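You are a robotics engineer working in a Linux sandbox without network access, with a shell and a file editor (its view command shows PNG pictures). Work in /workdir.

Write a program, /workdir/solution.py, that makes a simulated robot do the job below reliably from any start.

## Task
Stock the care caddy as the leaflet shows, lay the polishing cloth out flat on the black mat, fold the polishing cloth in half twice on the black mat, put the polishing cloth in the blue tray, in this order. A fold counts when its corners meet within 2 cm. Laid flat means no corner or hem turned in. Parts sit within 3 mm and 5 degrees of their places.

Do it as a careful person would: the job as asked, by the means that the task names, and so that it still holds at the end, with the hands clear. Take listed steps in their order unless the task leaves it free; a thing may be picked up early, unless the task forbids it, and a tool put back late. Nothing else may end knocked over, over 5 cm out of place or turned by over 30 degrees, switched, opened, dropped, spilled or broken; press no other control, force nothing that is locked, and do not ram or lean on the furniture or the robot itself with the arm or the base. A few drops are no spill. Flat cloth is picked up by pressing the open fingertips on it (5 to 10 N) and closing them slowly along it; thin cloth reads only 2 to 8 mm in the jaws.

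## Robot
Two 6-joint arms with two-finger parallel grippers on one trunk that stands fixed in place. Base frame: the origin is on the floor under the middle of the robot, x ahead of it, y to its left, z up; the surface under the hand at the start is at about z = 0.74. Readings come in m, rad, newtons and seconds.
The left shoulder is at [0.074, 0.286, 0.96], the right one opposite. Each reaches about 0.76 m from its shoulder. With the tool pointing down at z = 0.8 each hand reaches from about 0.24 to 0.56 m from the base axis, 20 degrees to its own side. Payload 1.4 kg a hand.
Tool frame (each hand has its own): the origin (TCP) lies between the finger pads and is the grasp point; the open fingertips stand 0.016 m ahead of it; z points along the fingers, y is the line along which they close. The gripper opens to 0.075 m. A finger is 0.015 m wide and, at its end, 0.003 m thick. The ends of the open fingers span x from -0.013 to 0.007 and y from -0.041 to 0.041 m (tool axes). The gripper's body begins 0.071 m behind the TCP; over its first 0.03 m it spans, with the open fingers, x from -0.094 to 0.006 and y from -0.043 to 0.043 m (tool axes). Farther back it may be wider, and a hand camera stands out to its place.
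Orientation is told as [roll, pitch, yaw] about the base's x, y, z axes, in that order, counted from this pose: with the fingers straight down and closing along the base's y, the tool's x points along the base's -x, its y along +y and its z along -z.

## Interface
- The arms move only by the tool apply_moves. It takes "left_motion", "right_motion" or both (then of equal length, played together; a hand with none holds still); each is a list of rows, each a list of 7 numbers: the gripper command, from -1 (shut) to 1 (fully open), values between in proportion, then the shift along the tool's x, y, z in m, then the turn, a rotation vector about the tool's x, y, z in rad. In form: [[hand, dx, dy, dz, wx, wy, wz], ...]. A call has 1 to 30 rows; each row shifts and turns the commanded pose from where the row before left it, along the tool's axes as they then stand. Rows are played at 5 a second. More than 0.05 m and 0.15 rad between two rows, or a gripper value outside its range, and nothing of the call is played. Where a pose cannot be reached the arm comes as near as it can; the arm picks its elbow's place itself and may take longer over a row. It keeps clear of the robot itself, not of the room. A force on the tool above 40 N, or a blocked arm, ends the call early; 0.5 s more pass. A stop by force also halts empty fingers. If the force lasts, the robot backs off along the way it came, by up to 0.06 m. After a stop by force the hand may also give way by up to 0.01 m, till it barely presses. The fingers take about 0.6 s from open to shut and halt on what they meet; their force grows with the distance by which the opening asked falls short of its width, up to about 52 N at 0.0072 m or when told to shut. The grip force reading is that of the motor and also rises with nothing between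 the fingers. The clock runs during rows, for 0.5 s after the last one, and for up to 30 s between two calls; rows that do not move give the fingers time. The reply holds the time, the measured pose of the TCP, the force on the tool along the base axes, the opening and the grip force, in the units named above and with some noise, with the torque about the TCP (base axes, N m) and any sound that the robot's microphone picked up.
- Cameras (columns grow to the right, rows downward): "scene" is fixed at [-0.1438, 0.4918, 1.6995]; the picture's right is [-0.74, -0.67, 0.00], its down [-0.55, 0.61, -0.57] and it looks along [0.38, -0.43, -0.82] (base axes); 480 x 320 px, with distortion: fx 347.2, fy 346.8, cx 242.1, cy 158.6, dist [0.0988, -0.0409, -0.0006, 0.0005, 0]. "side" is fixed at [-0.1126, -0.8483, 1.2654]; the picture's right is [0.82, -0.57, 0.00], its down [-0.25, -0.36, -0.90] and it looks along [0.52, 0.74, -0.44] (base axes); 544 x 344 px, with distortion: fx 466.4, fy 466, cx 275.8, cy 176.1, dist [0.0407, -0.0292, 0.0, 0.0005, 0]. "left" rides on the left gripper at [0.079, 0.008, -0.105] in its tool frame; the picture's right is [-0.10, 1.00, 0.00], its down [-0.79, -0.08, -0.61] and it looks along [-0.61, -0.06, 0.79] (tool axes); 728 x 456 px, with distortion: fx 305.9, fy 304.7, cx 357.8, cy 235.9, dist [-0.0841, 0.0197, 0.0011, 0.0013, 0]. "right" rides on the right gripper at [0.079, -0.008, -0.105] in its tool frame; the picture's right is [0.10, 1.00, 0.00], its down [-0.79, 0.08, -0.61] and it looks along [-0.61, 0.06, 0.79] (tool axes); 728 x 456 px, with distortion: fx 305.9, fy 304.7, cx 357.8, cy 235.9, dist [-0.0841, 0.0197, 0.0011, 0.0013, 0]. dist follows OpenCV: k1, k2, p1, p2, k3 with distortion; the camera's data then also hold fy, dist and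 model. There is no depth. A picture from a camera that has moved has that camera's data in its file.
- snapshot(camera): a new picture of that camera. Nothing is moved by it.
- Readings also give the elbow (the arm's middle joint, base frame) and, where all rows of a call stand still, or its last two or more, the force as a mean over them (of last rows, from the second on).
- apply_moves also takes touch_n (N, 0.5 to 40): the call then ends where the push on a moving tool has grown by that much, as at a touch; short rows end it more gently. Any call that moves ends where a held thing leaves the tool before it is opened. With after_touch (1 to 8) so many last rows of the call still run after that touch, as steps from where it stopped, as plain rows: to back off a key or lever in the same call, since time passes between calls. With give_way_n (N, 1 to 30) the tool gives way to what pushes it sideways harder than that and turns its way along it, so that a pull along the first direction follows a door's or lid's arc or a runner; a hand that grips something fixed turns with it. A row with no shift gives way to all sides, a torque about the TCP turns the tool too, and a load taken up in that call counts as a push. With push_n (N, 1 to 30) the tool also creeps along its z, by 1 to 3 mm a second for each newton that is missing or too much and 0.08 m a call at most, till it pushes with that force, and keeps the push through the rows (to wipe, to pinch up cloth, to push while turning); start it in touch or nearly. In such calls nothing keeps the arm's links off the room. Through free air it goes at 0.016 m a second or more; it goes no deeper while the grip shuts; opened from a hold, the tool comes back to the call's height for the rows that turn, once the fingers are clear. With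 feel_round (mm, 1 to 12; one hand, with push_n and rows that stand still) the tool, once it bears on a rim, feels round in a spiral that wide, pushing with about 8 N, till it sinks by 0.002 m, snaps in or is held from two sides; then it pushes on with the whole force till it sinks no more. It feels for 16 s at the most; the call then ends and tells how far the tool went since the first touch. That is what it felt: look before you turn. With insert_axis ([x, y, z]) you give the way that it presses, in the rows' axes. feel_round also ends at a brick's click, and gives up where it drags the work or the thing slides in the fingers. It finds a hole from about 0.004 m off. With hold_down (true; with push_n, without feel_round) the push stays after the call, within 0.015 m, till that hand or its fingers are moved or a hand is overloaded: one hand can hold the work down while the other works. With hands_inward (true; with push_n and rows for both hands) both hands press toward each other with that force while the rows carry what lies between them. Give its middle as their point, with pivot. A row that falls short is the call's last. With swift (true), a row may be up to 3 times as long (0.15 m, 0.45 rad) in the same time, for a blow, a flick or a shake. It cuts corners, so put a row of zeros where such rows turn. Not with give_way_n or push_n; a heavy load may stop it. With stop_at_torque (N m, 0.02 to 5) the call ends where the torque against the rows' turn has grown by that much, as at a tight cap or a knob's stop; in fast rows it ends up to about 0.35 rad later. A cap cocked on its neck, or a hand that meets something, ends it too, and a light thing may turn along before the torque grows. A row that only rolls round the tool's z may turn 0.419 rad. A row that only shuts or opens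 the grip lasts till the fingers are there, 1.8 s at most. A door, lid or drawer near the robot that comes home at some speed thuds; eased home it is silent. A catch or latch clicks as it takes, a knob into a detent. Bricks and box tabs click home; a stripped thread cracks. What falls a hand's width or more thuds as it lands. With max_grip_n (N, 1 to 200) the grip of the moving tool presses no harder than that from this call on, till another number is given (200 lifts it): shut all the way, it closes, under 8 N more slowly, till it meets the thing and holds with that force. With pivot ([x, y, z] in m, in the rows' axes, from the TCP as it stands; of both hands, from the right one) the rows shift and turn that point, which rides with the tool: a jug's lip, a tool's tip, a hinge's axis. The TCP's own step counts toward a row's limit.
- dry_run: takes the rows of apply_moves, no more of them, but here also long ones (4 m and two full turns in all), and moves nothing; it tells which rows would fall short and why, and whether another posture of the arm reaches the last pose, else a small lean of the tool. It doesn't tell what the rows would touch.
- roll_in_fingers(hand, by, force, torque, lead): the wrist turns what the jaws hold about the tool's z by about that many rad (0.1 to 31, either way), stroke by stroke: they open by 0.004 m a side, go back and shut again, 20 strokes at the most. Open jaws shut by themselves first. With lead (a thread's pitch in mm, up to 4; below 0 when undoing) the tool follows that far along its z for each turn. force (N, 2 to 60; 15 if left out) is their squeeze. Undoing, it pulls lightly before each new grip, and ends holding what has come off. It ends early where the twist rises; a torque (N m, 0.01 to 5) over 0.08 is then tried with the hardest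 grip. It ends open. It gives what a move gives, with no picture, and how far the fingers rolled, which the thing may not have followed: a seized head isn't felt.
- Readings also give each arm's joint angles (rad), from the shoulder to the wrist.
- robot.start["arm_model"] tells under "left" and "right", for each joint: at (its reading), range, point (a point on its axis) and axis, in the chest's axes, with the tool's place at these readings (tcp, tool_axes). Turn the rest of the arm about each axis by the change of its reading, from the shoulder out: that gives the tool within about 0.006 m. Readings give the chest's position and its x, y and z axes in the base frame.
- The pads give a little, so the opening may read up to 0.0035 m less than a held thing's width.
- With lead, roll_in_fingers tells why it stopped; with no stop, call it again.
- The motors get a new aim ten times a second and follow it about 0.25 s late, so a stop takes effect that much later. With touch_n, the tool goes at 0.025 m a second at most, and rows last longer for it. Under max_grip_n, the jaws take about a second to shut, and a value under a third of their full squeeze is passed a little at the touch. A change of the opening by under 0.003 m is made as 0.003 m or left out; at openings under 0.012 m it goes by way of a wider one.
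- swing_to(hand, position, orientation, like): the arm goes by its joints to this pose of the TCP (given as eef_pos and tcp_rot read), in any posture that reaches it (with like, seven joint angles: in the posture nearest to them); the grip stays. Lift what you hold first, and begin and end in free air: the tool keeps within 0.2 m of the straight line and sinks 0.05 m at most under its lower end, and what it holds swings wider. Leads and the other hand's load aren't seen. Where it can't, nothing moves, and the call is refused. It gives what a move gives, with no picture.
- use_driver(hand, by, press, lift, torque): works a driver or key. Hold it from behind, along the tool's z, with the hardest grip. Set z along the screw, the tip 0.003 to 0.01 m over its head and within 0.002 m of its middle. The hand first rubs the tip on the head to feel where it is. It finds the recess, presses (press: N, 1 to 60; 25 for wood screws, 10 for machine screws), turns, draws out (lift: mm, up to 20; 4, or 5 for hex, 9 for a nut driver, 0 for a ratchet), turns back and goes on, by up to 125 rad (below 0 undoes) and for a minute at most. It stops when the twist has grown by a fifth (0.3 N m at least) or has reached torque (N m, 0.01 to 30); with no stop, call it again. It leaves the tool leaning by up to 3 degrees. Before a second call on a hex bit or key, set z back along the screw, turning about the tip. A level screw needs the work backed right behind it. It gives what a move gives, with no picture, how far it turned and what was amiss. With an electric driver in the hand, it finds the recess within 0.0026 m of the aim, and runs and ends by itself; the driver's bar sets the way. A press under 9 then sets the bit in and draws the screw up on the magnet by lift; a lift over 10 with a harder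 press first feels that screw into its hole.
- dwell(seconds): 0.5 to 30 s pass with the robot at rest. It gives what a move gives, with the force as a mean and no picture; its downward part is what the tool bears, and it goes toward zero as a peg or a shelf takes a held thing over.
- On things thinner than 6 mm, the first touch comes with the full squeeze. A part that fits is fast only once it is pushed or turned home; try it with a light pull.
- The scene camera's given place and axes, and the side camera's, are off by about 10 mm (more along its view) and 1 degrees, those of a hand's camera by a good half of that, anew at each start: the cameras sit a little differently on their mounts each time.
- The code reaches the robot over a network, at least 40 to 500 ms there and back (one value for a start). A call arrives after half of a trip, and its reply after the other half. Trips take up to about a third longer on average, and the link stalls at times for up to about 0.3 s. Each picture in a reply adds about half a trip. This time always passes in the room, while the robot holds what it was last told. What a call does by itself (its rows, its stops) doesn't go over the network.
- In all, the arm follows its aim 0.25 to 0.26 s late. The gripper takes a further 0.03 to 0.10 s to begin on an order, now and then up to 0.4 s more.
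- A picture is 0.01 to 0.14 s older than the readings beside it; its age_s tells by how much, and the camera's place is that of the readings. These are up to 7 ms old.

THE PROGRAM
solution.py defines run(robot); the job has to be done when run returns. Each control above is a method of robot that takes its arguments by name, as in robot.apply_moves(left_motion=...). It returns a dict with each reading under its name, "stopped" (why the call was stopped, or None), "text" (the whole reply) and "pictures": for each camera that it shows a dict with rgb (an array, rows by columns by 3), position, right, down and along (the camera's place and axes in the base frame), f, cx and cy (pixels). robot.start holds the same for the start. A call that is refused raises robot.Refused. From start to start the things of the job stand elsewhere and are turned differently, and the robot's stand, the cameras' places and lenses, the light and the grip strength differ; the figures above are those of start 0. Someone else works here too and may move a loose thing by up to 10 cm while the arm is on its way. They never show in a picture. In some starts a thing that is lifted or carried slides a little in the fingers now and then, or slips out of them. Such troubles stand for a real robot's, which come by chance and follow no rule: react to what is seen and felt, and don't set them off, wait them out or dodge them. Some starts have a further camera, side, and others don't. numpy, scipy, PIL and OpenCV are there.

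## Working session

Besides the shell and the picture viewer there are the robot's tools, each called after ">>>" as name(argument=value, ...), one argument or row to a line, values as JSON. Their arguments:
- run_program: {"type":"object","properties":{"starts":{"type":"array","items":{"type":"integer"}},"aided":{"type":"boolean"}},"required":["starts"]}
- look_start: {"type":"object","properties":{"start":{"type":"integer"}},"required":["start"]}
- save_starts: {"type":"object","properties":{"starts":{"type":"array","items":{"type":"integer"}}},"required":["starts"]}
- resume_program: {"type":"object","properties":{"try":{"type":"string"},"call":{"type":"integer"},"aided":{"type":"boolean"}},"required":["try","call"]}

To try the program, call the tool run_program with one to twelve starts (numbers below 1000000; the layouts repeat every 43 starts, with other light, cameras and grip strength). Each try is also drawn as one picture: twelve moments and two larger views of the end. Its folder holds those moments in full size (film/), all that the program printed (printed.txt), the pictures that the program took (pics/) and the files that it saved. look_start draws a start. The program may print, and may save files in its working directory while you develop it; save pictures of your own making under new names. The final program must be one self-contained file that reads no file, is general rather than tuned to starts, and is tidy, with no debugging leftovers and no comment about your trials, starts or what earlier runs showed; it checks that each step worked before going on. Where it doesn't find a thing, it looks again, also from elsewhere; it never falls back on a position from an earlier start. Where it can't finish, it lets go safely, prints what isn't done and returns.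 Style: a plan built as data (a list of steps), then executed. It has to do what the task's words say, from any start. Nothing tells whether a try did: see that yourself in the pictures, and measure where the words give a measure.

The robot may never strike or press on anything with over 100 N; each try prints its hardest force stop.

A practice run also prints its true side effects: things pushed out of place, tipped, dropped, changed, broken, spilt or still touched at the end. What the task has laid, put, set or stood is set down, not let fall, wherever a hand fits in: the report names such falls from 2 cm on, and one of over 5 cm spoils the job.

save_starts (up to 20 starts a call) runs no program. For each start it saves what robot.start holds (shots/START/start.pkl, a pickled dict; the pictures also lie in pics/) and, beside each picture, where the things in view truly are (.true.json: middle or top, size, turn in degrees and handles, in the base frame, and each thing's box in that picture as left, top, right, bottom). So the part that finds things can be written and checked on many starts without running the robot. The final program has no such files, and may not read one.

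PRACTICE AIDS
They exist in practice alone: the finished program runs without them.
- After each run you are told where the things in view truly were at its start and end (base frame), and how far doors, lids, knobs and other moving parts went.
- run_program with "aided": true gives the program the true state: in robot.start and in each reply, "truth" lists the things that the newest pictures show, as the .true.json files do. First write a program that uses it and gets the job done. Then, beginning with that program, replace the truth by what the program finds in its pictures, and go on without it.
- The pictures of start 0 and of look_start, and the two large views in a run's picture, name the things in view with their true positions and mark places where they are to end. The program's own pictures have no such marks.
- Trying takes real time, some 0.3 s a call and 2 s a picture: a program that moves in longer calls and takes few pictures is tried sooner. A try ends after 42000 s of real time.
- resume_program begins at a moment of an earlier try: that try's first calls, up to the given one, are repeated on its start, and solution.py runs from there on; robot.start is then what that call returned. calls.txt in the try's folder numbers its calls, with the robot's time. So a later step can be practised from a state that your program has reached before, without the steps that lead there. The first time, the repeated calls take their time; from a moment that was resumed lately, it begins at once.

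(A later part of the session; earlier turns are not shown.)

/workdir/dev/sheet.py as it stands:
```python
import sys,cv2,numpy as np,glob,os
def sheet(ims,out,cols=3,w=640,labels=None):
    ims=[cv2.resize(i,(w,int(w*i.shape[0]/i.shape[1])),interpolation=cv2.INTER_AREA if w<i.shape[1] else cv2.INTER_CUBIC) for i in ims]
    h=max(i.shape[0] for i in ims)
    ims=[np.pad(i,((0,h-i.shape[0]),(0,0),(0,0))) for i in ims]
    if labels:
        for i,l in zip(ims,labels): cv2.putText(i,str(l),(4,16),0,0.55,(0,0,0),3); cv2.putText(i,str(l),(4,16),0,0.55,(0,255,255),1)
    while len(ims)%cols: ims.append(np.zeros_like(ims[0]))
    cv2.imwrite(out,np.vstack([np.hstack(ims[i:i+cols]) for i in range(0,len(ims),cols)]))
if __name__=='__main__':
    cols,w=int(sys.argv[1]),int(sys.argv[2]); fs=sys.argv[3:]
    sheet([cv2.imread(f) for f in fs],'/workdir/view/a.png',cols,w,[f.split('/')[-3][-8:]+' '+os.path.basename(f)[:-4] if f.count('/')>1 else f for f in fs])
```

```bash
cd /workdir && grep -n "^def " dev/x_two.py && sed -n '/^def f5/,/^def f6/p' dev/x_two.py; cat dev/ls.sh; cat dev/st.py
```

```text
1:def stage(h, side, name, origin=None):
7:def f2(h, s1=12, W1=75, up1=20, open1=40, s2=70, W2=50, F2=3.0, e=0, stop=False, lay=None, pre=True, hang=True):
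35:def f3(h, s1=35, W1=60, F1=6.0, up1=4, W2=40, s2=70, F2=2.0, stop=False, lay=None, high=8):
57:def f4(h, s1=18, W1=50, F1=6.0, up1=25, drag=60, down=15, W2=50, s2=66, F2=2.0, stop=False, lay=None):
86:def f5(h, s1=22, W1=55, F1=6.0, up1=20, drag=50, W2=32, stops=(80,), rise=4, e=0, stop=False, lay=GLIDE):
117:def f6(h, s1=18, W1=50, F1=6.0, drag=40, e=0, lay=KITE, way=1, wipe=0.025):
137:def true_line(h):
145:def ROLL(H, back=50, far=100): return [(-back*0.6, H*0.7), (-back, H), (20, H+5), (far, H), (far+25, H*0.6), (far+45, 25), (far+62, 14), (far+68, 8)]
146:def f7(h, path, s1=22, W1=55, F1=6.0, up1=20, drag=40, W2=32, stop=76, rise=4, looks=(2, 4)):
169:def gaps():
171:def tipped(yaw, side, fwd): return rot(yaw*UP) @ rot([-side, 0, 0]) @ tool_axes(0.0, fwd)
172:def pair(h, pa, pb, yaw, wb=0.004, sb=(0, -10, -20, -30), sides=range(35, 71, 5)):
184:def f8(h, s1=20, W1=50, F1=6.0, up1=22, up2=20, over=12, drag=30, W2=50, s2=22, rise=3, lay=LAY2, e=0, stop=False, F2=0):
213:def release(h, left):
220:def f9(h, s1=20, W1=60, F1=7.0, up=45, over=4, drags=(20, 35, 50), W2=50, s2=22, lay=GL2, e=0, zb=None):
250:def opened():
253:def f10(h, s1=20, W1=55, F1=7.0, up=20, want=38, W2=34, s2=22, lay=GL2, e=0, zb=9, W3=46, low=(12, 7)):
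291:def e1(h, tests):
305:def f11(h, s1=20, W1=50, F1=8.0, up=14, over=0, W2=55, F2=10.0, s2=11, lay=GL2, e=0, eb=0, sides=range(50, 71, 5)):
331:def e2(h, tests):
def f5(h, s1=22, W1=55, F1=6.0, up1=20, drag=50, W2=32, stops=(80,), rise=4, e=0, stop=False, lay=GLIDE):
    cell, quad = h.cell, h.quad
    k = corners(); _STATE['order'] = np.lexsort((-k[:, 2], k[:, 1] > quad.middle[1]))
    h.SECOND_LAYING = lay
    track = h.second_fold(SIDES, at_height(quad.middle, MAT_Z), level(quad.yaw), 0.05)
    side = track.side
    lookout = shifted(track.poses[0], -0.045 * level(quad.yaw))
    h.hover({side: lookout}, OPEN_WIDTH, 0.12)
    first, ahead = h.across_strip(side, quad.size[0] - s1/1000)
    first = first + e/1000*np.cross(UP, ahead)
    lean = h.on_table(side, [first, first + drag/1000*ahead], [heading(ahead)], OPEN_WIDTH)[0]
    pose = with_tips_at(first, tool_axes(heading(ahead), lean))
    cell.move({side: cell.above(side, pose, 0.04)}, {side: grip_for(W1/1000)}, rest=1)
    h.press({side: pose}, F1); floor = cell.tips(side)[2] - MAT_Z; say('   floor', I(floor), 'lean', lean)
    press, h.press = h.press, lambda *a: None
    h.pinch({side: pose}, W1/1000, F1, up1/1000); del h.press
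    end = shifted(pose, drag/1000*ahead)
    cell.move({side: raised(end, up1/1000)}, speed=0.08, persist=True); stage(h, side, 'drag')
    for s in stops:
        cell.move({side: raised(end, floor + 0.008)}, speed=0.08, persist=True)
        cell.set_grips({side: grip_for(W2/1000)}, 3)
        end = shifted(pose, (drag + s1 - s)/1000*ahead)
        cell.move({side: [raised(end, floor + 0.008), raised(end, floor + rise/1000)]}, speed=0.08, rest=1); cell.rig.trim([side]); stage(h, side, 'walk'); say('   z', I(cell.tips(side)[2] - MAT_Z - floor), h.hands[side].force)
        cell.set_grips({side: -1.0}, 5); say('   w', I(h.hands[side].width))
    track = h.second_fold([side], tips_of(end), ahead, W2/1000)
    cell.move({side: cell.above(side, end, 0.03)}, speed=0.12, persist=True); stage(h, side, 'tent')
    if stop: return
    h.carry({side: track.poses[1:5]}); stage(h, side, 'hang')
    h.carry({side: track.poses[5:]})
    h.let_go({side: track.inward()}, wipe=0.025); stage(h, side, 'end', corners().mean(0))
KITE = [(0.32, 0.21), (0.305, 0.18), (0.235, 0.15), (0.17, 0.11), (0.11, 0.06), (0.07, 0.028), (0.01, 0.018), (0, 0.008)]
def f6(h, s1=18, W1=50, F1=6.0, drag=40, e=0, lay=KITE, way=1, wipe=0.025):
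#!/bin/bash
# dev/ls.sh RUN [starts...]
r=$1; shift; cd /workdir/runs
for d in $( [ $# -gt 0 ] && for s in "$@"; do echo ${r}_start$s; done || ls -d ${r}_start*); do echo "== $d"; grep -v "${X:-no plan\|note\|mat \[}" $d/log.txt | sed 's/np.float64//g; s/np.int64//g; s/ r[0-9]*\]/]/; s/STATE //; s/ t[0-9.]*\]/]/' | cut -c1-${N:-210}; done
"""st.py run_start ... : stage views and the last top view, one row a run"""
from lib import *
ims=[];labs=[];C=0
for r in sys.argv[1:]:
    vs=sorted(views(f'runs/{r}',''),key=lambda v:int(v.name.split('_')[0])); n=len(ims)
    for v in vs:
        if str(v.tag).startswith('st') and v.tag[3:] not in os.environ.get('X','').split():
            ims.append(marked(v)[::-1,::-1][:,136:592].copy()); labs.append(f"{r[:3]} {v.tag}")
    g=[v for v in vs if str(v.tag).startswith('over')]; g=[v for v in g if v.tag==g[-1].tag][-2:]
    ims.append(drawtop(g,g[-1].truth['polishing cloth']['centre'],float(os.environ.get('H',0.13)),tips=False)); labs.append(r); C=max(C,len(ims)-n)
show(ims,int(os.environ.get('C',C)),int(os.environ.get('W',240)),labs)
```

```bash
cd /workdir && ls runs | sed 's/_start.*//' | uniq | tr '\n' ' '; echo; wc -l dev/x_fold1.py dev/x_fold2.py dev/x_fold3.py dev/x_f.py dev/x_g.py; grep -n '^def \|"""' dev/x_fold1.py dev/x_fold2.py dev/x_fold3.py dev/x_f.py dev/x_g.py | cut -c1-220
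```

```text
004 005 006 007 008 009 010 011 012 013 014 015 016 017 018 019 020 021 022 023 024 025 026 027 028 029 030 031 032 033 034 035 036 037 038 039 040 041 042 043 044 045 046 047 048 049 050 051 052 053 054 055 056 057 058 059 060 061 062 063 064 065 066 067 068 069 070 071 072 073 074 075 076 077 078 079 080 081 082 083 084 085 086 087 088 089 090 091 092 093 094 095 096 097 098 099 100 101 102 103 104 105 106 107 108 109 
   42 dev/x_fold1.py
   72 dev/x_fold2.py
   52 dev/x_fold3.py
  109 dev/x_f.py
   26 dev/x_g.py
  301 total
dev/x_fold1.py:2:def square(f):
dev/x_fold1.py:9:def arc(a, b, height):
dev/x_fold1.py:11:def rel(c, t):
dev/x_fold1.py:16:def meet(t):
dev/x_fold1.py:19:def fold1(c, h, near, kind, way):
dev/x_fold1.py:36:def run(robot):
dev/x_fold2.py:2:def square(f):
dev/x_fold2.py:9:def meet(t):
dev/x_fold2.py:12:def release(c, h, sides, ahead, wipe):
dev/x_fold2.py:16:def double(c, h, points, way, end):
dev/x_fold2.py:29:def scoop(c, h, s, pose, inward, pin, W):
dev/x_fold2.py:35:def flap(c, h, near):
dev/x_fold2.py:60:def run(robot):
dev/x_fold3.py:2:def square(f):
dev/x_fold3.py:9:def meet(t):
dev/x_fold3.py:13:def shot(c, s, t): tag('x ' + t); c.look(s); meet(t)
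dev/x_fold3.py:14:def press_close(c, s, pose, W, force, rows=None, slide=0, end=0.0):
dev/x_fold3.py:23:def lay2(c, h, s, p, yaw, way, end, profile):
dev/x_fold3.py:32:def second(c, h, near, s=0.075, W=0.045, force=7, regrasp=None, rows=None, side='right'):
dev/x_fold3.py:45:def run(robot):
dev/x_f.py:2:def seen_corners(h, view, expected, within=0.03):
dev/x_f.py:9:def expected_dirs(points, bulk):
dev/x_f.py:11:def settle(c, poses, force):
dev/x_f.py:16:def close(c, sides, W, rows=5):
dev/x_f.py:20:def legs(c, s, pts, along):
dev/x_f.py:22:def fold1(c, h, near, way=-1, W=0.045, force=7, inset=0.012, taut=0.008, wipe=0.025):
dev/x_f.py:49:def release(c, sides, way, wipe, W=0.045):
dev/x_f.py:54:def strip_ends(f, p, e, along):
dev/x_f.py:55:    """extent of the strip along its length, near its fold edge and near its open edge"""
dev/x_f.py:63:def fold2(c, h, near, s1=0.012, W1=0.075, lift=0.04, share=0.5, W2=0.05, f2=3, wipe=0.025, sg=1, drag=0.06, bias=0.0035, tilt=0.0):
dev/x_f.py:89:def carry(c, h, kind='drag', W=0.04, force=6):
dev/x_g.py:2:def square_up(c, h, depth=0.012, w=0.018, force=6, s='right', W=0.07, inw=None):
dev/x_g.py:9:def carry2(c, h, kind, W=0.06, force=6, depth=0.022):
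```

```bash
cd /workdir && cat src/b_motion.py && sed -n 1,170p src/a_base.py | grep -n "^def \|^class \|^[A-Z_, ]* = " | cut -c1-150
```

```text
class Trouble(Exception):
    """A step that cannot be finished."""


class Hindered(Trouble):
    """A move that the arms could not make."""


class Hand:
    """What one hand was last told, and what it last read."""

    FRICTION = np.array([0.0035, 0.010, 0.011, 0.007, 0.005, 0.006])

    def __init__(self, start, side):
        self.side = side
        self.sign = 1.0 if side == "left" else -1.0
        self.arm = Kinematics(start, side)
        self.read(start)
        self.goal = self.arm.first.copy()
        self.aim = self.arm.first.copy()
        self.lead = np.zeros(6)
        self.grip = 1.0

    def read(self, reply):
        name = self.side
        self.q = np.array(reply[name + "_joint angles"], float)[Kinematics.JOINTS]
        axes = Rotation.from_euler("xyz", reply[name + "_tcp_rot"]).as_matrix() @ FINGERS_DOWN
        self.pose = frame(axes, reply[name + "_eef_pos"])
        self.width = reply[name + "_gripper_width"]
        self.force = np.array(reply.get(name + "_mean force", reply[name + "_ft_force"]), float)

    def allow_for(self, error):
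        """Takes it that the hand stands this far off its goal, so that the next move makes up for it."""
        self.goal, self.aim = shifted(self.goal, error), shifted(self.aim, error)

    def commands(self, path):
        """For each (pose, grip): the pose to command, led by as much as the joints trail, and that lead."""
        q, lead, result = self.arm.solve(self.goal), self.lead, []
        for pose, _ in path:
            new = self.arm.solve(pose)
            lead = np.clip(lead + 12 * (new - q), -self.FRICTION, self.FRICTION)
            q = new
            result.append((self.arm.forward(q + lead) @ inverse(self.arm.forward(q)) @ pose, lead))
        return result


def grip_for(width):
    return float(np.clip(2 * width / OPEN_WIDTH - 1, -1, 1))


def gap(a, b):
    """Distance and angle between two poses."""
    return np.linalg.norm(a[:3, 3] - b[:3, 3]), np.linalg.norm(rotvec(a[:3, :3].T @ b[:3, :3]))


class Rig:
    """Turns poses in the robot's readings into rows, and keeps track of the commanded poses."""

    def __init__(self, robot):
        self.robot = robot
        self.hands = {side: Hand(robot.start, side) for side in SIDES}
        self.reply = robot.start
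        self.rows_played = self.legs_left = 0

    def take(self, reply):
        self.reply = reply
        for hand in self.hands.values():
            hand.read(reply)
        return reply

    def play(self, paths, **options):
        """Plays lists of (pose, grip), one row each. Returns why it stopped early, or None."""
        count = max(len(path) for path in paths.values())
        for first in range(0, count, 30):
            motions, parts = {}, {}
            for side, path in paths.items():
                hand = self.hands[side]
                part = [(hand.arm.nearest(pose), grip) for pose, grip in (path + path[-1:] * count)[first:min(first + 30, count)]]
                parts[side] = [(*row, *command) for row, command in zip(part, hand.commands(part))]
                rows, last = [], hand.aim
                for _, grip, aim, _ in parts[side]:
                    step = inverse(last) @ aim
                    six = np.r_[step[:3, 3], rotvec(step[:3, :3])]
                    six /= max(1.0, np.linalg.norm(six[:3]) / 0.049, np.linalg.norm(six[3:]) / 0.148)
                    rows.append([float(v) for v in (grip, *six)])
                    last = last @ nudge(six)
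                parts[side][-1] = (*parts[side][-1][:2], last, parts[side][-1][3])
                motions[side + "_motion"] = rows
            reply = self.take(self.robot.apply_moves(**motions, **options))
            why = reply["stopped"] or " ".join(reply[key] for key in reply if "out of reach" in key)
            row = re.search(r"row (\d+)", why)
            played = int(row[1]) - 1 if row else min(29, count - first - 1)
            astray = [self.follow(self.hands[side], part[min(played, len(part) - 1)], options) for side, part in parts.items()]
            if why or any(astray):
                self.rows_played = first + played
                return why or "a hand fell short of its path"
        return None

    def follow(self, hand, row, options):
        """Works out where a call that ended in this row left the commanded pose; true if the hand is far off it."""
        hand.goal, hand.grip, hand.aim, hand.lead = row
        distance, angle = gap(hand.goal, hand.pose)
        astray = angle > 0.1 or (distance > 0.03 and "push_n" not in options)
        if astray or self.reply["stopped"] or any(key.startswith(hand.side) and "out of reach" in key for key in self.reply):
            hand.goal, hand.aim, hand.lead = hand.pose.copy(), hand.pose.copy(), np.zeros(6)
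        elif "push_n" in options:
            along = hand.goal[:3, 2]
            off = along * (along @ (hand.pose[:3, 3] - hand.goal[:3, 3]))
            hand.goal, hand.aim = shifted(hand.goal, off), shifted(hand.aim, off + 0.002 * along)
        return astray

    def route(self, goals, grips=None, speed=0.2, by_joints=False):
        """Rows that take the hands together through their lists of poses, and the leg that each row is on."""
        paths, legs = {side: [] for side in goals}, []
        last = {side: self.hands[side].goal for side in goals}
        for leg in range(max(len(goal) for goal in goals.values())):
            ends = {side: goal[min(leg, len(goal) - 1)] for side, goal in goals.items()}
            curves = {side: self.curve(self.hands[side], last[side], end, by_joints) for side, end in ends.items()}
            rows = 1
            for curve in curves.values():
                poses = [curve(s) for s in np.linspace(0, 1, 7)]
                distance, angle = 6 * np.max([gap(a, b) for a, b in zip(poses, poses[1:])], axis=0)
                rows = max(rows, math.ceil(distance / min(0.035, speed / 5) - 1e-6), math.ceil(angle / 0.11))
            for side, curve in curves.items():
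                grip = (grips or {}).get(side, self.hands[side].grip)
                paths[side] += [(curve((i + 1) / rows), grip) for i in range(rows)]
            legs += [leg] * rows
            last = ends
        return paths, legs

    @staticmethod
    def curve(hand, a, b, by_joints):
        """The way from pose a to b: straight where the arm can do that, else by its joints."""
        qa, qb = hand.arm.solve(a), hand.arm.solve(b)
        if by_joints or not hand.arm.allows(hand.arm.solve(blend(a, b, 0.5))):
            return lambda s: hand.arm.forward(qa + s * (qb - qa))
        return lambda s: blend(a, b, s)

    def go(self, goals, grips=None, speed=0.2, rest=0, by_joints=False, persist=False, **options):
        """Moves through the poses; with persist, on to the end even if something slips from a hand."""
        goals = {side: goal if isinstance(goal, list) else [goal] for side, goal in goals.items()}
        paths, legs = self.route(goals, grips, speed, by_joints)
        stopped = self.play({side: path + path[-1:] * rest for side, path in paths.items()}, **options)
        leg = legs[min(self.rows_played, len(legs) - 1)]
        self.legs_left = legs[-1] - leg if stopped else 0
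        if persist and stopped and "left the tool" in stopped:
            return self.go({side: goal[min(leg, len(goal) - 1):] for side, goal in goals.items()},
                           grips, speed, rest, by_joints, persist, **options)
        if not stopped and not options:
            for side in goals:
                hand = self.hands[side]
                if hand.pose[2, 3] > MAT_Z + 0.1:
                    turn = rot(0.2 * rotvec(hand.pose[:3, :3] @ hand.goal[:3, :3].T))
                    hand.aim = frame(turn @ hand.aim[:3, :3], hand.aim[:3, 3] + 0.3 * (hand.pose[:3, 3] - hand.goal[:3, 3]))
        return stopped

    def trim(self, sides, within=0.0015, tries=3):
        """Works the hands onto their goals against the joints' friction."""
        for _ in range(tries):
            paths = {}
            for side in sides:
                hand = self.hands[side]
                error = hand.pose[:3, 3] - hand.goal[:3, 3]
                if np.linalg.norm(error) > within and hand.force[2] < 5:
                    paths[side] = [(hand.goal, hand.grip)]
                    hand.allow_for(error)
            if not paths or self.play(paths):
                return

    def foresee(self, paths):
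        """Whether the robot finds every (pose, grip) of these lists in reach, once it has got to the first."""
        motions, count = {}, max(len(path) for path in paths.values())
        for side, path in paths.items():
            path = (path + path[-1:] * count)[:count]
            steps = [inverse(a) @ b for a, (b, _) in zip([self.hands[side].aim] + [pose for pose, _ in path], path)]
            motions[side + "_motion"] = [[float(v) for v in (grip, *step[:3, 3], *rotvec(step[:3, :3]))]
                                         for step, (_, grip) in zip(steps, path)]
        try:
            text = self.robot.dry_run(**motions)["text"]
        except self.robot.Refused:
            return False
        return all(rows.strip() == "1" for rows in re.findall(r"fall short: row ([\d, ]+)", text))

    def picture(self, camera):
        return self.robot.snapshot(camera=camera)["pictures"][camera]
14:SIDES = ("left", "right")
15:TABLE_Z = 0.740
16:MAT_Z = 0.744
17:OPEN_WIDTH = 0.075
18:FINGERTIPS = np.array([0.002, 0.0, 0.016])
19:FINGERS_DOWN = np.diag([-1.0, 1.0, -1.0])
20:UP = np.array([0.0, 0.0, 1.0])
23:def other_side(side):
27:def rot(vector):
32:def rotvec(matrix):
36:def unit(v):
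41:def wrap(angle, period=2 * math.pi):
45:def heading(vector):
50:def level(angle):
54:def at_height(point, z):
58:def apart(a, b):
63:def frame(axes, origin):
69:def standing(point):
73:def inverse(pose):
77:def apply(pose, points):
84:def nudge(six):
88:def shifted(pose, by):
92:def raised(pose, by):
96:def tool_axes(yaw, lean=0.0):
101:def tips_of(pose):
105:def with_tips_at(point, axes):
109:def blend(a, b, share):
114:class Kinematics:
117:    JOINTS = [0, 1, 3, 4, 5, 6]
```

```bash
cd /workdir && sed -n 29,59p dev/x_fold2.py | cut -c1-230; grep -l "flap\|scoop" runs/0[12]*/solution.py 2>/dev/null | head; grep -h -i "flap\|scoop\|meet" runs/01[5-9]*/log.txt runs/02[0-3]*/log.txt 2>/dev/null | cut -c1-200 | head -40; sed -n 93,170p src/a_base.py
```

```text
def scoop(c, h, s, pose, inward, pin, W):
    hand = c.hands[s]; c.move({s: [raised(pose, 0.018), pose]}, speed=0.12, rest=1)
    deeper = np.clip((P.get('force', 7) - hand.force[2]) / 450, -0.012, 0.02); ws = list(np.linspace(W, 0.006, int(W/0.008))) + [0]
    c.rig.play({s: [(shifted(hand.goal, -deeper*UP + pin*(W-w)/2*inward), grip_for(w)) for w in ws]}); say('closed', hand.width, hand.force)
    c.move({s: raised(shifted(pose, pin*W/2*inward), 0.03)}, {s: -1.0}, speed=0.1, persist=True)
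    say('scoop', hand.width, 'K-tips', ((corners()-c.tips(s))*1000).round(0).tolist())
def flap(c, h, near):
    s = P.get('side', 'right'); sg = P.get('sg', -1); O = other_side(s); o = near[np.argsort(sg*near[:, 1])]; R, L = [p[np.argsort(-p[:, 0])] for p in (o[:2], o[2:])]
    u = unit(L.mean(0)-R.mean(0)); e = unit(R[1]-R[0]); W = P['W']; axis = np.cross(UP, u)
    if P['kind'] == 'bis':
        inw = unit(u+e); p = R[0] + P['depth']*inw; ridge = heading(inw); out = unit(u-e); end = L[0] - P['short']*out; turn = P['turn']*np.sign(np.cross(-inw, -out)[2]); D = apart(R[0], L[0]); pin = 0
    else:
        a = R[0] + P['s']*e; b = L[0] + P['s']*unit(L[1]-L[0]); D = apart(a, b); p = a + P['du']*u; ridge = heading(e); out = u; end = b - P['short']*u; turn = 0; pin = P['pin']
    p = at_height(p, MAT_Z); rad = c.radial(s, p); yaw = rad + wrap(ridge - rad, math.pi); lean = h.on_table(s, p, [yaw])[0]; say('yaw', yaw, lean, turn)
    c.travel({O: c.stance(O, [0.36, h.middle[1]+c.hands[O].sign*0.33, 0.88], -c.hands[O].sign*1.2, 0.5)})
    dip = rot(-math.radians(P.get('dip', 0))*axis)
    pose = with_tips_at(p + W/2*math.sin(math.radians(P.get('dip', 0)))*UP, dip @ tool_axes(yaw, lean)); c.travel({s: c.above(s, pose, 0.05)}, {s: W}, rest=1); c.rig.trim([s])
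    scoop(c, h, s, pose, u, pin, W); tag('x pinched'); c.look(s)
    if np.sort(np.linalg.norm(corners()-c.tips(s), axis=1))[1] > 0.05 or np.sort(corners()[:, 2][np.argsort(np.linalg.norm(corners()-c.tips(s), axis=1))[:2]])[0] < 0.753: return
    a2 = p + pin*W/2*u; end = at_height(end, MAT_Z + 0.012); poses = []
    for share, up in ((0.12, 0.35), (0.3, 0.8), (0.5, 1.0), (0.7, 0.88), (0.88, 0.55), (0.98, 0.2), (1.0, 0.0)):
        point = at_height(a2 + share*(end-a2), end[2] + up*P['high']*D); axes = rot(math.radians(P['tilt'])*min(1, 1.3*share)*axis) @ tool_axes(yaw + turn*min(1, 1.3*share), lean*max(0, 1-2*share))
        poses.append(c.leaning(s, point, axes))
    c.move({s: poses[:4]}, speed=0.13); tag('x top'); c.look(s)
    c.move({s: poses[4:]}, speed=0.13); tag('x held'); c.look(s); meet('held'); say('K-tips', ((corners()-c.tips(s))*1000).round(0).tolist())
    c.set_grips({s: grip_for(0.024)}, 3)
    c.shift({s: 0.04*out + 0.004*UP}, speed=0.06); c.shift({s: 0.02*out + 0.06*UP}); tag('x free'); c.look(s); meet('free')
G = dict(profile=[(0.21, 0.185), (0.205, 0.135), (0.19, 0.115), (0.13, 0.105), (0.07, 0.06), (0.03, 0.025), (0.008, 0.012), (0, 0.004)], taut=0.008)
F = dict(kind='edge', s=0.05, du=0.008, pin=1, tilt=35, short=0.02, high=0.42, W=0.045)
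Bi = dict(kind='bis', depth=0.028, W=0.075, short=0.012, turn=1.0, tilt=0, high=0.45)
VAR = dict(G=G, P1=dict(Bi, depth=0.032), P2=dict(Bi, sg=1, depth=0.026, turn=0.6), P3=dict(F, dip=6), P4=dict(F, dip=11))
runs/020_start8/solution.py
runs/021_start8/solution.py
runs/022_start8/solution.py
runs/023_start8/solution.py
runs/024_start8/solution.py
runs/025_start8/solution.py
runs/026_start8/solution.py
runs/027_start8/solution.py
[102 t164.0 r136] MEET held {'21': 69, '30': 43} 0.44 {'centre': [0.33, -0.069, 0.749], 'corners': [[0.382, -0.216, 0.745], [0.404, 0.069, 0.745], [0.305, 0.074, 0.749], [0.286, -0.203, 0.749]], 'top_
[106 t167.0 r159] MEET free {'21': 67, '30': 4} 0.46 {'centre': [0.326, -0.071, 0.748], 'corners': [[0.379, -0.216, 0.745], [0.402, 0.07, 0.745], [0.298, 0.074, 0.752], [0.252, -0.208, 0.741]], 'top_z
[109 t169.5 r165] MEET end {'21': 67, '30': 4} 0.46 {'centre': [0.326, -0.071, 0.748], 'corners': [[0.379, -0.216, 0.745], [0.402, 0.07, 0.745], [0.298, 0.074, 0.752], [0.252, -0.208, 0.741]], 'top_z'
[102 t164.2 r135] MEET held {'21': 22, '30': 20} 0.46 {'centre': [0.338, -0.072, 0.748], 'corners': [[0.393, -0.222, 0.745], [0.411, 0.067, 0.759], [0.296, 0.068, 0.75], [0.267, -0.197, 0.76]], 'top_z
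[106 t167.1 r159] MEET free {'21': 18, '30': 4} 0.47 {'centre': [0.331, -0.073, 0.747], 'corners': [[0.385, -0.223, 0.745], [0.406, 0.065, 0.745], [0.281, 0.076, 0.754], [0.251, -0.199, 0.752]], 'top_
[109 t169.8 r164] MEET end {'21': 18, '30': 4} 0.47 {'centre': [0.331, -0.073, 0.747], 'corners': [[0.385, -0.223, 0.745], [0.406, 0.065, 0.745], [0.281, 0.076, 0.754], [0.251, -0.199, 0.752]], 'top_z
[97 t158.4 r100] MEET held {'21': 11, '30': 11} 0.46 {'centre': [0.345, -0.065, 0.747], 'corners': [[0.402, -0.215, 0.745], [0.426, 0.074, 0.745], [0.307, 0.08, 0.756], [0.284, -0.207, 0.748]], 'top_z
[101 t161.7 r126] MEET free {'21': 13, '30': 10} 0.49 {'centre': [0.353, -0.063, 0.747], 'corners': [[0.414, -0.21, 0.745], [0.434, 0.075, 0.745], [0.309, 0.081, 0.756], [0.274, -0.202, 0.745]], 'top_
[104 t165.1 r132] MEET end {'21': 13, '30': 10} 0.49 {'centre': [0.353, -0.063, 0.747], 'corners': [[0.414, -0.21, 0.745], [0.434, 0.075, 0.745], [0.309, 0.081, 0.756], [0.274, -0.202, 0.745]], 'top_z
[97 t163.3 r143] MEET held {'21': 27, '30': 15} 0.46 {'centre': [0.343, -0.061, 0.747], 'corners': [[0.284, -0.201, 0.745], [0.414, -0.205, 0.749], [0.411, 0.084, 0.746], [0.299, 0.082, 0.753]], 'top_
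[101 t171.2 r213] MEET free {'21': 25, '30': 21} 0.47 {'centre': [0.344, -0.063, 0.747], 'corners': [[0.276, -0.204, 0.745], [0.417, -0.206, 0.746], [0.414, 0.081, 0.746], [0.29, 0.08, 0.757]], 'top_z
[104 t174.5 r220] MEET end {'21': 25, '30': 21} 0.47 {'centre': [0.344, -0.063, 0.747], 'corners': [[0.276, -0.204, 0.745], [0.417, -0.206, 0.746], [0.414, 0.081, 0.746], [0.29, 0.08, 0.757]], 'top_z'
[90 t155.2 r77] MEET top {'21': 26, '30': 30} 0.14 top 0.905 [[0.573, -0.203, 0.761], [0.595, 0.065, 0.79], [0.569, 0.065, 0.749], [0.543, -0.207, 0.763]]
[93 t158.5 r105] MEET held {'21': 32, '30': 16} 0.5 top 0.762 [[0.488, -0.208, 0.761], [0.474, 0.059, 0.762], [0.506, 0.063, 0.745], [0.481, -0.223, 0.75]]
[98 t162.6 r136] MEET free {'21': 32, '30': 18} 0.53 top 0.764 [[0.471, -0.198, 0.764], [0.445, 0.065, 0.762], [0.477, 0.069, 0.745], [0.468, -0.216, 0.751]]
[101 t165.9 r143] MEET fold 1 {'21': 32, '30': 18} 0.53 top 0.764 [[0.471, -0.198, 0.764], [0.445, 0.065, 0.762], [0.477, 0.069, 0.745], [0.468, -0.216, 0.751]]
[109 t179.0 r215] MEET top {'10': 39, '30': 22, '31': 49} 0.29 top 0.899 [[0.481, -0.204, 0.775], [0.468, -0.167, 0.766], [0.358, 0.001, 0.745], [0.462, -0.216, 0.747]]
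[111 t182.3 r241] MEET held {'10': 28} 0.3 top 0.793 [[0.479, -0.083, 0.781], [0.451, -0.076, 0.768], [0.366, 0.067, 0.745], [0.434, -0.171, 0.75]]
[115 t186.2 r269] MEET free {'10': 32} 0.32 top 0.793 [[0.477, -0.062, 0.76], [0.447, -0.05, 0.757], [0.361, 0.096, 0.745], [0.435, -0.142, 0.749]]
[118 t188.4 r278] MEET fold 2 {'10': 31, '30': 89} 0.32 top 0.793 [[0.476, -0.062, 0.76], [0.447, -0.05, 0.757], [0.361, 0.096, 0.745], [0.435, -0.142, 0.749]]
[90 t154.9 r69] MEET top {'21': 22, '30': 25} 0.12 top 0.947 [[0.588, -0.203, 0.805], [0.599, 0.065, 0.834], [0.577, 0.067, 0.792], [0.564, -0.211, 0.801]]
[91 t158.6 r98] MEET held {'21': 29, '30': 15} 0.5 top 0.763 [[0.483, -0.208, 0.763], [0.476, 0.061, 0.76], [0.505, 0.06, 0.745], [0.482, -0.223, 0.75]]
[94 t162.4 r124] MEET free {'21': 29, '30': 17} 0.53 top 0.765 [[0.47, -0.194, 0.765], [0.449, 0.072, 0.76], [0.479, 0.072, 0.745], [0.472, -0.211, 0.751]]
[97 t165.4 r131] MEET end {'21': 29, '30': 17} 0.53 top 0.765 [[0.47, -0.194, 0.765], [0.449, 0.072, 0.76], [0.479, 0.072, 0.745], [0.472, -0.211, 0.751]]
[107 t32.7 r101] scoop 0.0062 K-tips [[-1.0, 34.0, -25.0], [20.0, -23.0, -22.0], [-49.0, 7.0, 4.0], [108.0, 103.0, -25.0]]
[115 t36.6 r159] MEET held {'10': 57, '20': 52, '21': 76} 0.17 top 0.784 [[0.62, 0.23, 0.741], [0.635, 0.174, 0.745], [0.57, 0.214, 0.76], [0.706, 0.311, 0.742]]
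[119 t40.7 r194] MEET free {'10': 82, '20': 71} 0.21 top 0.783 [[0.631, 0.24, 0.741], [0.638, 0.158, 0.742], [0.565, 0.212, 0.754], [0.71, 0.318, 0.742]]
[122 t44.1 r202] MEET end {'10': 82, '20': 71} 0.21 top 0.783 [[0.631, 0.24, 0.741], [0.638, 0.158, 0.742], [0.565, 0.212, 0.754], [0.71, 0.318, 0.742]]
    else: flap(c, h, near)
  File "solution.py", line 1483, in flap
[106 t177.8 r37] scoop 0.0018 K-tips [[33.0, -224.0, -2.0], [6.0, 3.0, 9.0], [37.0, 41.0, -22.0], [37.0, -240.0, -17.0]]
[114 t182.8 r79] MEET held {'10': 33, '30': 17, '31': 35} 0.36 top 0.777 [[0.47, -0.184, 0.766], [0.44, -0.198, 0.767], [0.507, 0.035, 0.754], [0.475, -0.201, 0.75]]
[118 t186.8 r98] MEET free {'10': 49, '30': 17, '31': 49} 0.37 top 0.777 [[0.47, -0.186, 0.766], [0.427, -0.21, 0.763], [0.507, 0.036, 0.753], [0.476, -0.202, 0.749]]
[121 t189.4 r103] MEET end {'10': 49, '30': 17, '31': 49} 0.37 top 0.777 [[0.47, -0.186, 0.766], [0.427, -0.21, 0.763], [0.507, 0.036, 0.753], [0.476, -0.202, 0.749]]
    return shifted(pose, by * UP)


def tool_axes(yaw, lean=0.0):
    """Fingers down, turned by yaw, their tips leaning ahead by lean."""
    return rot(np.multiply.outer(yaw, UP)) @ rot(np.multiply.outer(lean, [0, -1, 0])) @ FINGERS_DOWN


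def tips_of(pose):
    return apply(pose, FINGERTIPS)


def with_tips_at(point, axes):
    return frame(axes, point - axes @ FINGERTIPS)


def blend(a, b, share):
    turn = rot(np.multiply.outer(share, rotvec(a[:3, :3].T @ b[:3, :3])))
    return frame(a[:3, :3] @ turn, a[:3, 3] + np.multiply.outer(share, b[:3, 3] - a[:3, 3]))


class Kinematics:
    """One arm's joints (yaw, three pitches, yaw, roll), from the robot's own description of it."""

    JOINTS = [0, 1, 3, 4, 5, 6]

    def __init__(self, start, side):
        model = start["arm_model"][side]
        chest = np.array(start["chest position"], float)
        self.range = np.array(model["range"])[self.JOINTS]
        self.range[2, 0] = 0.5
        self.points = np.array(model["point"])[self.JOINTS] + chest
        self.axes = np.array([unit(a) for a in np.array(model["axis"])[self.JOINTS]])
        self.tool = frame(Rotation.from_matrix(np.array(model["tool_axes"]).T).as_matrix(), model["tcp"] + chest)
        self.first = self.tool
        self.tool, self.points, self.axes = self.chain(-np.array(model["at"])[self.JOINTS])
        self.base = self.points[0]
        self.wrist = apply(inverse(self.tool), [self.points[3, 0], self.base[1], self.points[4, 2]])

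    def chain(self, q):
        """Tool pose, and each joint's point and axis, at joint angles q."""
        turns = rot(self.axes * np.asarray(q)[..., None])
        turn, shift, points, axes = np.broadcast_to(np.eye(3), turns[..., 0, :, :].shape), 0.0, [], []
        for i in range(6):
            points.append(turn @ self.points[i] + shift)
            axes.append(turn @ self.axes[i])
            turn = turn @ turns[..., i, :, :]
            shift = points[i] - turn @ self.points[i]
        return frame(turn, shift) @ self.tool, np.stack(points, -2), np.stack(axes, -2)

    def forward(self, q):
        return self.chain(q)[0]

    def solve(self, pose, least_elbow=-math.inf):
        """Joint angles that give this pose (or each of several), whatever their ranges."""
        shoulder, elbow, pitch, turn = (self.points[1:5] - self.base)[:, [0, 2]]
        wrist = apply(pose, self.wrist) - self.base
        yaw, sign = heading(wrist), self.axes[4, 0]
        rest = rot(np.multiply.outer(-yaw, UP)) @ pose[..., :3, :3] @ self.tool[:3, :3].T
        tilt = np.arctan2(sign * rest[..., 0, 1], sign * rest[..., 2, 1])
        roll = np.arctan2(sign * rest[..., 1, 0], -sign * rest[..., 1, 2])
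        upper, fore, link = elbow[1] - shoulder[1], np.linalg.norm(pitch - elbow), turn[1] - pitch[1]
        out = np.hypot(wrist[..., 0], wrist[..., 1]) - shoulder[0] - link * np.sin(tilt)
        up = wrist[..., 2] - shoulder[1] - link * np.cos(tilt)
        fold = np.arccos(np.clip((out ** 2 + up ** 2 - upper ** 2 - fore ** 2) / (2 * upper * fore), -1, 1))
        fold = np.maximum(fold, least_elbow + math.atan2(*(pitch - elbow)))
        first = np.arctan2(out, up) - np.arctan2(fore * np.sin(fold), upper + fore * np.cos(fold))
        second = fold - math.atan2(*(pitch - elbow))
        return np.stack([yaw * self.axes[0, 2], first, second, wrap(tilt - first - second),
                         np.arccos(np.clip(rest[..., 1, 1], -1, 1)), roll], -1)

    def allows(self, q, margin=0.0):
        return np.all((q > self.range[:, 0] + margin) & (q < self.range[:, 1] - margin), axis=-1)

    def nearest(self, pose):
        """The pose itself, or the one at which the joints come to their ends."""
        low, high = self.range.T + [[0.012], [-0.012]]
        return pose if self.allows(self.solve(pose), 0.012) else self.forward(np.clip(self.solve(pose, low[2]), low, high))
```

```bash
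cd /workdir && cat src/k_spreading.py; sed -n '/^def cell_at/,/^def /p' dev/lib.py
```

```text
class Spreading(ClothHands):
    """Laying the cloth out flat: hanging it up and laying it down till it is open, then seeing to its corners."""

    SIDE_LENGTH, HANG = 0.283, 0.265
    CORNER_HANDS = ("right", "right", "left", "left")

    def __init__(self, cell):
        super().__init__(cell)
        self.luck = np.random.default_rng(0)
        self.spent, self.tried, self.areas, self.passed = [], [], [], set()

    def best_place(self):
        """Where on the mat the middle of the open cloth is easiest to reach."""
        return np.clip([0.42, 0.0, MAT_Z], self.middle - [0.028, 0.02, 0], self.middle + [0.028, 0.02, 0])

    def doubtful(self, quad):
        """The corners that may be turned in."""
        return [i for i in np.argsort(-quad.blunt) if quad.missing[i] > 0.018 or i not in self.passed and max(quad.blunt[i], 0.6 * quad.missing[i]) > 0.0055]

    def is_flat(self):
        quad = self.quad
        return (self.seen.area > 0.078 and self.on_mat() and not self.doubtful(quad) and quad.sides.min() > 0.274 and quad.dent < 0.009
                and abs(quad.yaw) < 0.25 and apart(quad.middle, self.best_place()) < 0.05)

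    def grasp(self, tip):
        return Grasp(self.on_ground(tip.point + self.DEPTH * tip.inward), tip.inward, tip.point)

    def aim(self, side, tip):
        """How far a close picture shows a tip of the cloth from where it was seen."""
        cloth = self.close_up(side, tip)
        if np.min(np.linalg.norm((cloth.outline - tip)[:, :2], axis=1), initial=1) > 0.022:
            raise Hindered("the cloth is not where it was seen")
        return min([(near.point - tip) * [1, 1, 0] for near in cloth.tips() if apart(near.point, tip) < 0.025], key=np.linalg.norm, default=0.0)

    def take(self, team):
        """Pinches with each hand, and once more with one that missed."""
        self.hover({track.side: track.poses[0] for track in team}, self.WIDTH)
        for deeper in (0.0, 0.008):
            held = self.pinch({track.side: shifted(track.poses[0], self.aim(track.side, track.grasp.tip) + deeper * track.grasp.inward)
                               for track in team})
            team = [track for track in team if track.side not in held]
            if not team:
                return
            self.cell.move({track.side: self.cell.above(track.side, track.poses[0], 0.065) for track in team},
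                           {track.side: grip_for(self.WIDTH) for track in team}, rest=2)
        raise Hindered("the cloth did not come up in the fingers")

    def stretch(self):
        """Draws the hands apart till the cloth is taut between them; returns their distance."""
        def spread():
            return apart(self.cell.tips("left"), self.cell.tips("right"))

        asked = spread()
        while asked < 0.44 and all(self.holds(side) for side in SIDES):
            stopped = self.cell.shift({side: [0, hand.sign * 0.012, 0] for side, hand in self.hands.items()}, speed=0.1)
            asked += 0.024
            pull = (self.hands["right"].force[1] - self.hands["left"].force[1]) / 2
            if stopped or (asked - spread() > 0.015 and pull > 2.3) or asked - spread() > 0.035:
                return spread() - 0.006 - 0.002 * max(pull - 2, 0)
        return spread()

    @staticmethod
    def descent(start, end, hang):
        """Points from which a hanging cloth lands with its tail at start, and is drawn out and dragged on to end."""
        along, length = unit((end - start) * [1, 1, 0]), apart(start, end)
        profile = [(0.0, 1.08), (0.04, 0.92), (0.2, 0.76), (0.55, 0.5), (0.88, 0.25), (1.04, 0.13)]
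        points = [at_height(start + min(run * hang, length - 0.03) * along, MAT_Z + rise * hang) for run, rise in profile]
        return points + [at_height(end - 0.008 * along, MAT_Z + 0.018), end]

    def laying(self, side, width, way):
        """One hand's stations as both lay down a cloth held this wide, away from the robot (way 1) or toward it."""
        end = self.best_place() + [0.125 * way, self.hands[side].sign * width / 2, 0.001]
        start = np.array([max(self.middle[0] - 0.26, 0.215) if way > 0 else self.middle[0] + 0.2, *end[1:]])
        return [(point, 1.0) for point in self.descent(start, end, self.HANG)]

    def hanging_teams(self, pair, width):
        """Teams that take the cloth by a left and a right place, turn it square and lay it down as it trails."""
        edge, low = pair[0].point - pair[1].point, (pair[0].point + pair[1].point) / 2
        swing = wrap(math.pi / 2 - heading(edge))
        options = [self.options(side, grasp.point, heading(grasp.inward))[:9] for side, grasp in zip(SIDES, pair)]
        trailing = np.cross(unit(edge), self.seen.middle - low)[2]
        teams = []
        for way in (1, -1) if abs(swing) < 2.1 else ():
            tracks = {}
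            for side, grasp, choices in zip(SIDES, pair, options):
                sign, laying = self.hands[side].sign, self.laying(side, width, way)
                top = np.array([min(laying[0][0][0], 0.55), self.best_place()[1], 1.07])
                stations = [(at_height(low + share * (top - low), low[2] + share ** 0.6 * (top[2] - low[2]))
                             + sign * (0.5 - 0.04 * share) * rot(share * swing * UP) @ edge, share) for share in (0.15, 0.4, 0.7, 1.0)]
                askew = wrap(heading(grasp.inward) - heading(-sign * edge))
                tracks[side] = [self.track(side, grasp, option, stations + laying, swing + np.clip(askew, -1, 1) - askew) for option in choices]
            teams += [(cost + 0.3 * abs(swing) + np.clip(-60 * way * trailing, 0, 3), team) for cost, team in self.teams(tracks)]
        return teams

    def hang(self, first, second, width):
        """Takes the cloth up taut between both hands, and lays it down on the mat."""
        cell = self.cell
        team = self.pick([team for pair in ((first, second), (second, first)) for team in self.hanging_teams(pair, width) if team[0] < 3.5])
        yield
        self.take(team)
        self.carry({track.side: track.poses[1:5] for track in team}, 0.2)
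        width, way = self.stretch(), np.sign(team[0].poses[-1][0, 3] - self.middle[0])
        poses = {track.side: self.along(track.side, self.laying(track.side, width, way), heading(track.poses[0][:3, 1]) - math.pi / 2 + track.turn, 0, 0)
                 for track in team}
        if None in poses.values() or not cell.can(poses, 0.0):
            poses = {track.side: track.poses[5:] for track in team}
        self.carry(poses, 0.15)
        self.spent = [cell.tips(side) for side in SIDES]
        self.let_go({track.side: track.inward() for track in team})

    def drape(self, grasp, hang=0.37):
        """Hangs the cloth from one place and draws it out across the mat."""
        teams = []
        for side in SIDES:
            options, tracks = self.options(side, grasp.point, heading(grasp.inward))[:4], []
            for direction in np.radians([-90, -115, -70, 90, 115, 70]):
                along, turn = level(direction), wrap(direction + math.pi - heading(grasp.inward))
                end = self.middle + 0.004 * UP + 0.4 * hang * along + [np.clip(0.41 - self.middle[0], -0.05, 0.05), 0, 0]
                descent = self.descent(end - 1.2 * hang * along, end, hang)
                tail = np.array([at_height(point, MAT_Z + 0.01) for point in descent[:3]])
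                snags = sum(thing.distance(tail).min() < 0.03 for thing in self.cell.room.things.values())
                stations = [(at_height(grasp.point + share * (descent[0] - grasp.point), grasp.point[2] + share ** 0.5 * hang), share)
                            for share in (0.1, 0.35, 0.65)] + [(point, 1.0) for point in descent]
                tracks += [self.track(side, grasp, (cost + (1.1 - part) * abs(turn) + snags + abs(along[0]) / 2, yaw, lean), stations, part * turn)
                           for cost, yaw, lean in options for part in (1.0, 0.5)]
            teams += self.teams({side: tracks})
        track, = self.pick(teams)
        yield
        self.take([track])
        self.carry({track.side: track.poses[1:]}, 0.2)
        self.spent = []
        self.let_go({track.side: track.inward()})

    def beside(self, tip):
        """A grasp some way along the longer straight edge that runs from a tip, or None if it has no such edge."""
        run, way = max((self.seen.straight_run(tip.index, way), way) for way in (-1, 1))
        index = tip.index + way * min(run - 12, 110)
        inward = np.cross(UP, unit(self.seen.at(index + 10) - self.seen.at(index - 10)))
        return Grasp(self.on_ground(self.seen.at(index) + 0.016 * inward), unit(inward + tip.inward), tip.point) if run > 70 else None

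    def liftings(self):
        """Ways to take the cloth up and lay it down again, as (promise, action, its grasps)."""
        cloth = self.seen
        tips = cloth.tips()
        stuck = len(self.areas) > 3 and max(self.areas[-3:]) < min(max(self.areas[:-3]) + 0.003, 0.06)
        rim = [Tip(cloth.at(i), np.cross(UP, unit(cloth.at(i + 15) - cloth.at(i - 15))), i, 0.03) for i in range(0, len(cloth.outline), 90)]
        heaped = self.cell.ground(cloth.middle) < MAT_Z
        found = [((0.6 if stuck else 0.1) * tip.chance * (0.1 if heaped and tip.inward[0] < -0.1 else 1), self.drape, [self.grasp(tip)])
                 for tip in tips + rim]
        for first, second in () if heaped else itertools.combinations(tips, 2):
            length = apart(first.point, second.point)
            if 0.15 < length <= 0.31:
                found.append((cloth.hem_chance(first, second), self.hang, [self.grasp(first), self.grasp(second), 0.24]))
            for end, corner in ((first, second), (second, first)) if length > 0.29 and cloth.area < 0.06 else ():
                if self.beside(corner):
                    found.append((0.4 * corner.chance, self.hang, [self.grasp(end), self.beside(corner), 0.3]))
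        return found

    def freshness(self, grasps):
        """Less than 1 for places at which the cloth was last held, or could not be taken."""
        used = [sum(apart(grasp.point, point) < 0.05 for point in self.spent) for grasp in grasps if isinstance(grasp, Grasp)]
        return 0.8 ** sum(used) * 0.3 ** min(used)

    def pull_corners(self, ends):
        """Presses each hand on a corner and draws it out; ends tells where each lies, its way inward and where it belongs."""
        def team_for(tips, inset=0.018):
            return self.pick(self.teams({side: self.strokes(side, at_height(tips[side] + inset * inward, MAT_Z), at_height(goal + inset * inward, MAT_Z))
                                         for side, (_, inward, goal) in ends.items()}), 0.0)

        self.hover({track.side: track.poses[0] for track in team_for({side: end[0] for side, end in ends.items()})}, 0.05, 0.08)
        self.slide(team_for({side: self.tip_in(self.close_up(side, tip), tip, -inward) for side, (tip, inward, _) in ends.items()}))

    def tauten(self, quad):
        """Draws out both diagonals, and with that moves the cloth toward its best place."""
        off = self.best_place() - quad.middle
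        middle, yaw = quad.middle + off * min(1.0, 0.04 / np.linalg.norm(off)), quad.yaw - np.clip(quad.yaw, -0.2, 0.2)
        outwards = level(yaw + np.radians([-135, -45, 45, 135]))
        goals, tips = middle + (self.SIDE_LENGTH / math.sqrt(2) + 0.006) * outwards, quad.corners
        for diagonal in sorted([(0, 2), (1, 3)], key=lambda pair: apart(*quad.corners[list(pair)])):
            self.pull_corners({self.CORNER_HANDS[i]: (tips[i], -outwards[i], goals[i]) for i in diagonal})
            tips = middle + (quad.corners - quad.middle) @ rot((quad.yaw - yaw) * UP)

    def inspect(self, side, corner, inward):
        """A corner's tip and how blunt it is, as seen from over the cloth, from where one that only stands up looks whole."""
        spot = corner + 0.075 * inward
        poses = [with_tips_at(spot, tool_axes(yaw, lean)) for _, yaw, lean in self.options(side, spot, heading(inward) + math.pi / 2) if level(yaw) @ inward < 0.3]
        track, = self.pick(self.teams({side: [Track(side, Grasp(spot, inward), 0.0, [pose]) for pose in poses]}), OPEN_WIDTH)
        self.hover({side: track.poses[0]}, OPEN_WIDTH, 0.075)
        cloth = self.close_up(side, corner)
        tip = self.tip_in(cloth, corner + 0.01 * inward, -inward, 0.05)
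        edge = cloth.outline[np.linalg.norm(cloth.outline - tip, axis=1) < 0.05]
        say('   blunt', round(1000 * cloth.bluntness(tip, inward), 1))
        return at_height(edge[(edge - tip) @ inward < 0.005].mean(axis=0), MAT_Z), cloth.bluntness(tip, inward)

    def skim(self, side, start, end, inward, rise):
        """Feels for the cloth at start, and passes the shut fingertips to end this high above it."""
        cell, hand = self.cell, self.hands[side]
        track, = self.pick(self.teams({side: self.strokes(side, start, end, heading(inward) + math.pi / 2)}), 0.0)
        self.hover({side: track.poses[0]}, 0.0, 0.035)
        self.touch({side: track.poses[0]}, 3.0)
        height = hand.pose[2, 3] + rise
        cell.shift({side: (rise + 0.003) * UP})
        for share in [0.0] + [1 / 7] * 7:
            cell.shift({side: share * (end - start) + 0.8 * (height - hand.pose[2, 3]) * UP}, speed=0.08)
        self.lift_off([side])

    def turn_out(self, quad, i):
        """Looks closely at a corner, and brushes it open if it is turned over."""
        side, corner, inward = self.CORNER_HANDS[i], at_height(quad.corners[i], MAT_Z), quad.inwards[i]
        for rise in (0.003, 0.0015, None):
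            tip, blunt = self.inspect(side, corner, inward)
            if blunt < 0.0065 and quad.missing[i] < 0.018 or blunt < 0.005:
                return self.passed.add(i)
            if rise:
                self.skim(side, tip + (max(blunt, quad.missing[i]) + 0.022) * inward, tip - (quad.missing[i] + 0.022) * inward, inward, rise)

    def scrape(self, quad, side):
        """Draws one side of the cloth out over the mat's edge and back, which strips out whatever is tucked under it."""
        ends = [i for i in range(4) if self.CORNER_HANDS[i] == side]
        out, hem = np.array([0.0, self.hands[side].sign, 0.0]), quad.corners[ends].mean(axis=0)
        tucked = np.clip(max(1.5 * quad.missing[ends].max(), self.SIDE_LENGTH - quad.sides[1::2].min()), 0.025, 0.06)
        run = MAT_HALF[1] - np.min((quad.corners[ends] - self.middle) @ out) + tucked + 0.012
        self.drag([side], hem - max(tucked + 0.025, run + (hem - self.middle) @ out - MAT_HALF[1] + 0.012) * out, run * out)
        self.drag([other_side(side)], 2 * quad.middle - hem + (run + 0.03) * out, -(run + (quad.middle - self.middle) @ out) * out)

    def remedies(self, quad):
        """What may be done for a nearly flat cloth without lifting it, best first."""
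        if self.seen.area < 0.062 or quad.fill < 0.86 or quad.missing.max() > 0.04 or abs(quad.yaw) > 0.4:
            return []
        turned = self.doubtful(quad)
        sides = sorted(SIDES, key=lambda side: -sum(quad.blunt[i] for i in range(4) if self.CORNER_HANDS[i] == side))
        narrow = quad.sides[1::2].min() < 0.268 and quad.size[0] > 0.265 or quad.dent > 0.009 and quad.sides.min() > 0.268
        hems = [(self.scrape, side) for side in sides if narrow]
        if self.seen.area < 0.072 or quad.sides.min() < 0.24:
            return hems
        corners = [(self.turn_out, i) for i in turned] + [(self.scrape, self.CORNER_HANDS[i]) for i in turned]
        first = corners + [(self.tauten,)] if quad.sides.min() > 0.265 else [(self.tauten,)] + corners
        return first + hems + first

    def dress(self):
        """Does the next of these that has not been tried since the cloth was laid; false if none is left."""
        remedies = self.remedies(self.quad)
        for place, remedy in enumerate(remedies):
            if self.tried.count(remedy) < remedies[:place + 1].count(remedy):
                self.tried.append(remedy)
                say('  act', remedy[0].__name__, remedy[1:])
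                remedy[0](self.quad, *remedy[1:])
                return True
        return False

    def lift(self):
        """Takes the cloth up and lays it down again, in the most promising way that the hands can go."""
        self.areas.append(self.seen.area)
        chosen = sorted(((promise * self.freshness(grasps) * self.luck.uniform(0.8, 1.2), action, grasps)
                         for promise, action, grasps in self.liftings()), key=lambda choice: -choice[0])
        for promise, action, grasps in chosen[:14]:
            moves = action(*grasps)
            try:
                next(moves)
            except Hindered:
                say('  no plan', action.__name__, round(promise, 2)); continue
            say('  act', action.__name__, round(promise, 2), [label(g) for g in grasps])
            self.spent += [grasp.point for grasp in grasps[:2]]
            self.tried, self.passed = [], set()
            return next(moves, None)
        raise Trouble("the polishing cloth lies where the hands cannot take it")

    def spread(self):
        if not self.dress():
            self.lift()
def cell_at(n,mat=None):
    c=Cell(Still(n)); m=truth(n)['black mat']['top'] if mat is None else mat; c.mat=Mat([m[0],m[1],0]); return c
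def virtual(c,side,pose,width,otherpose=None):
```

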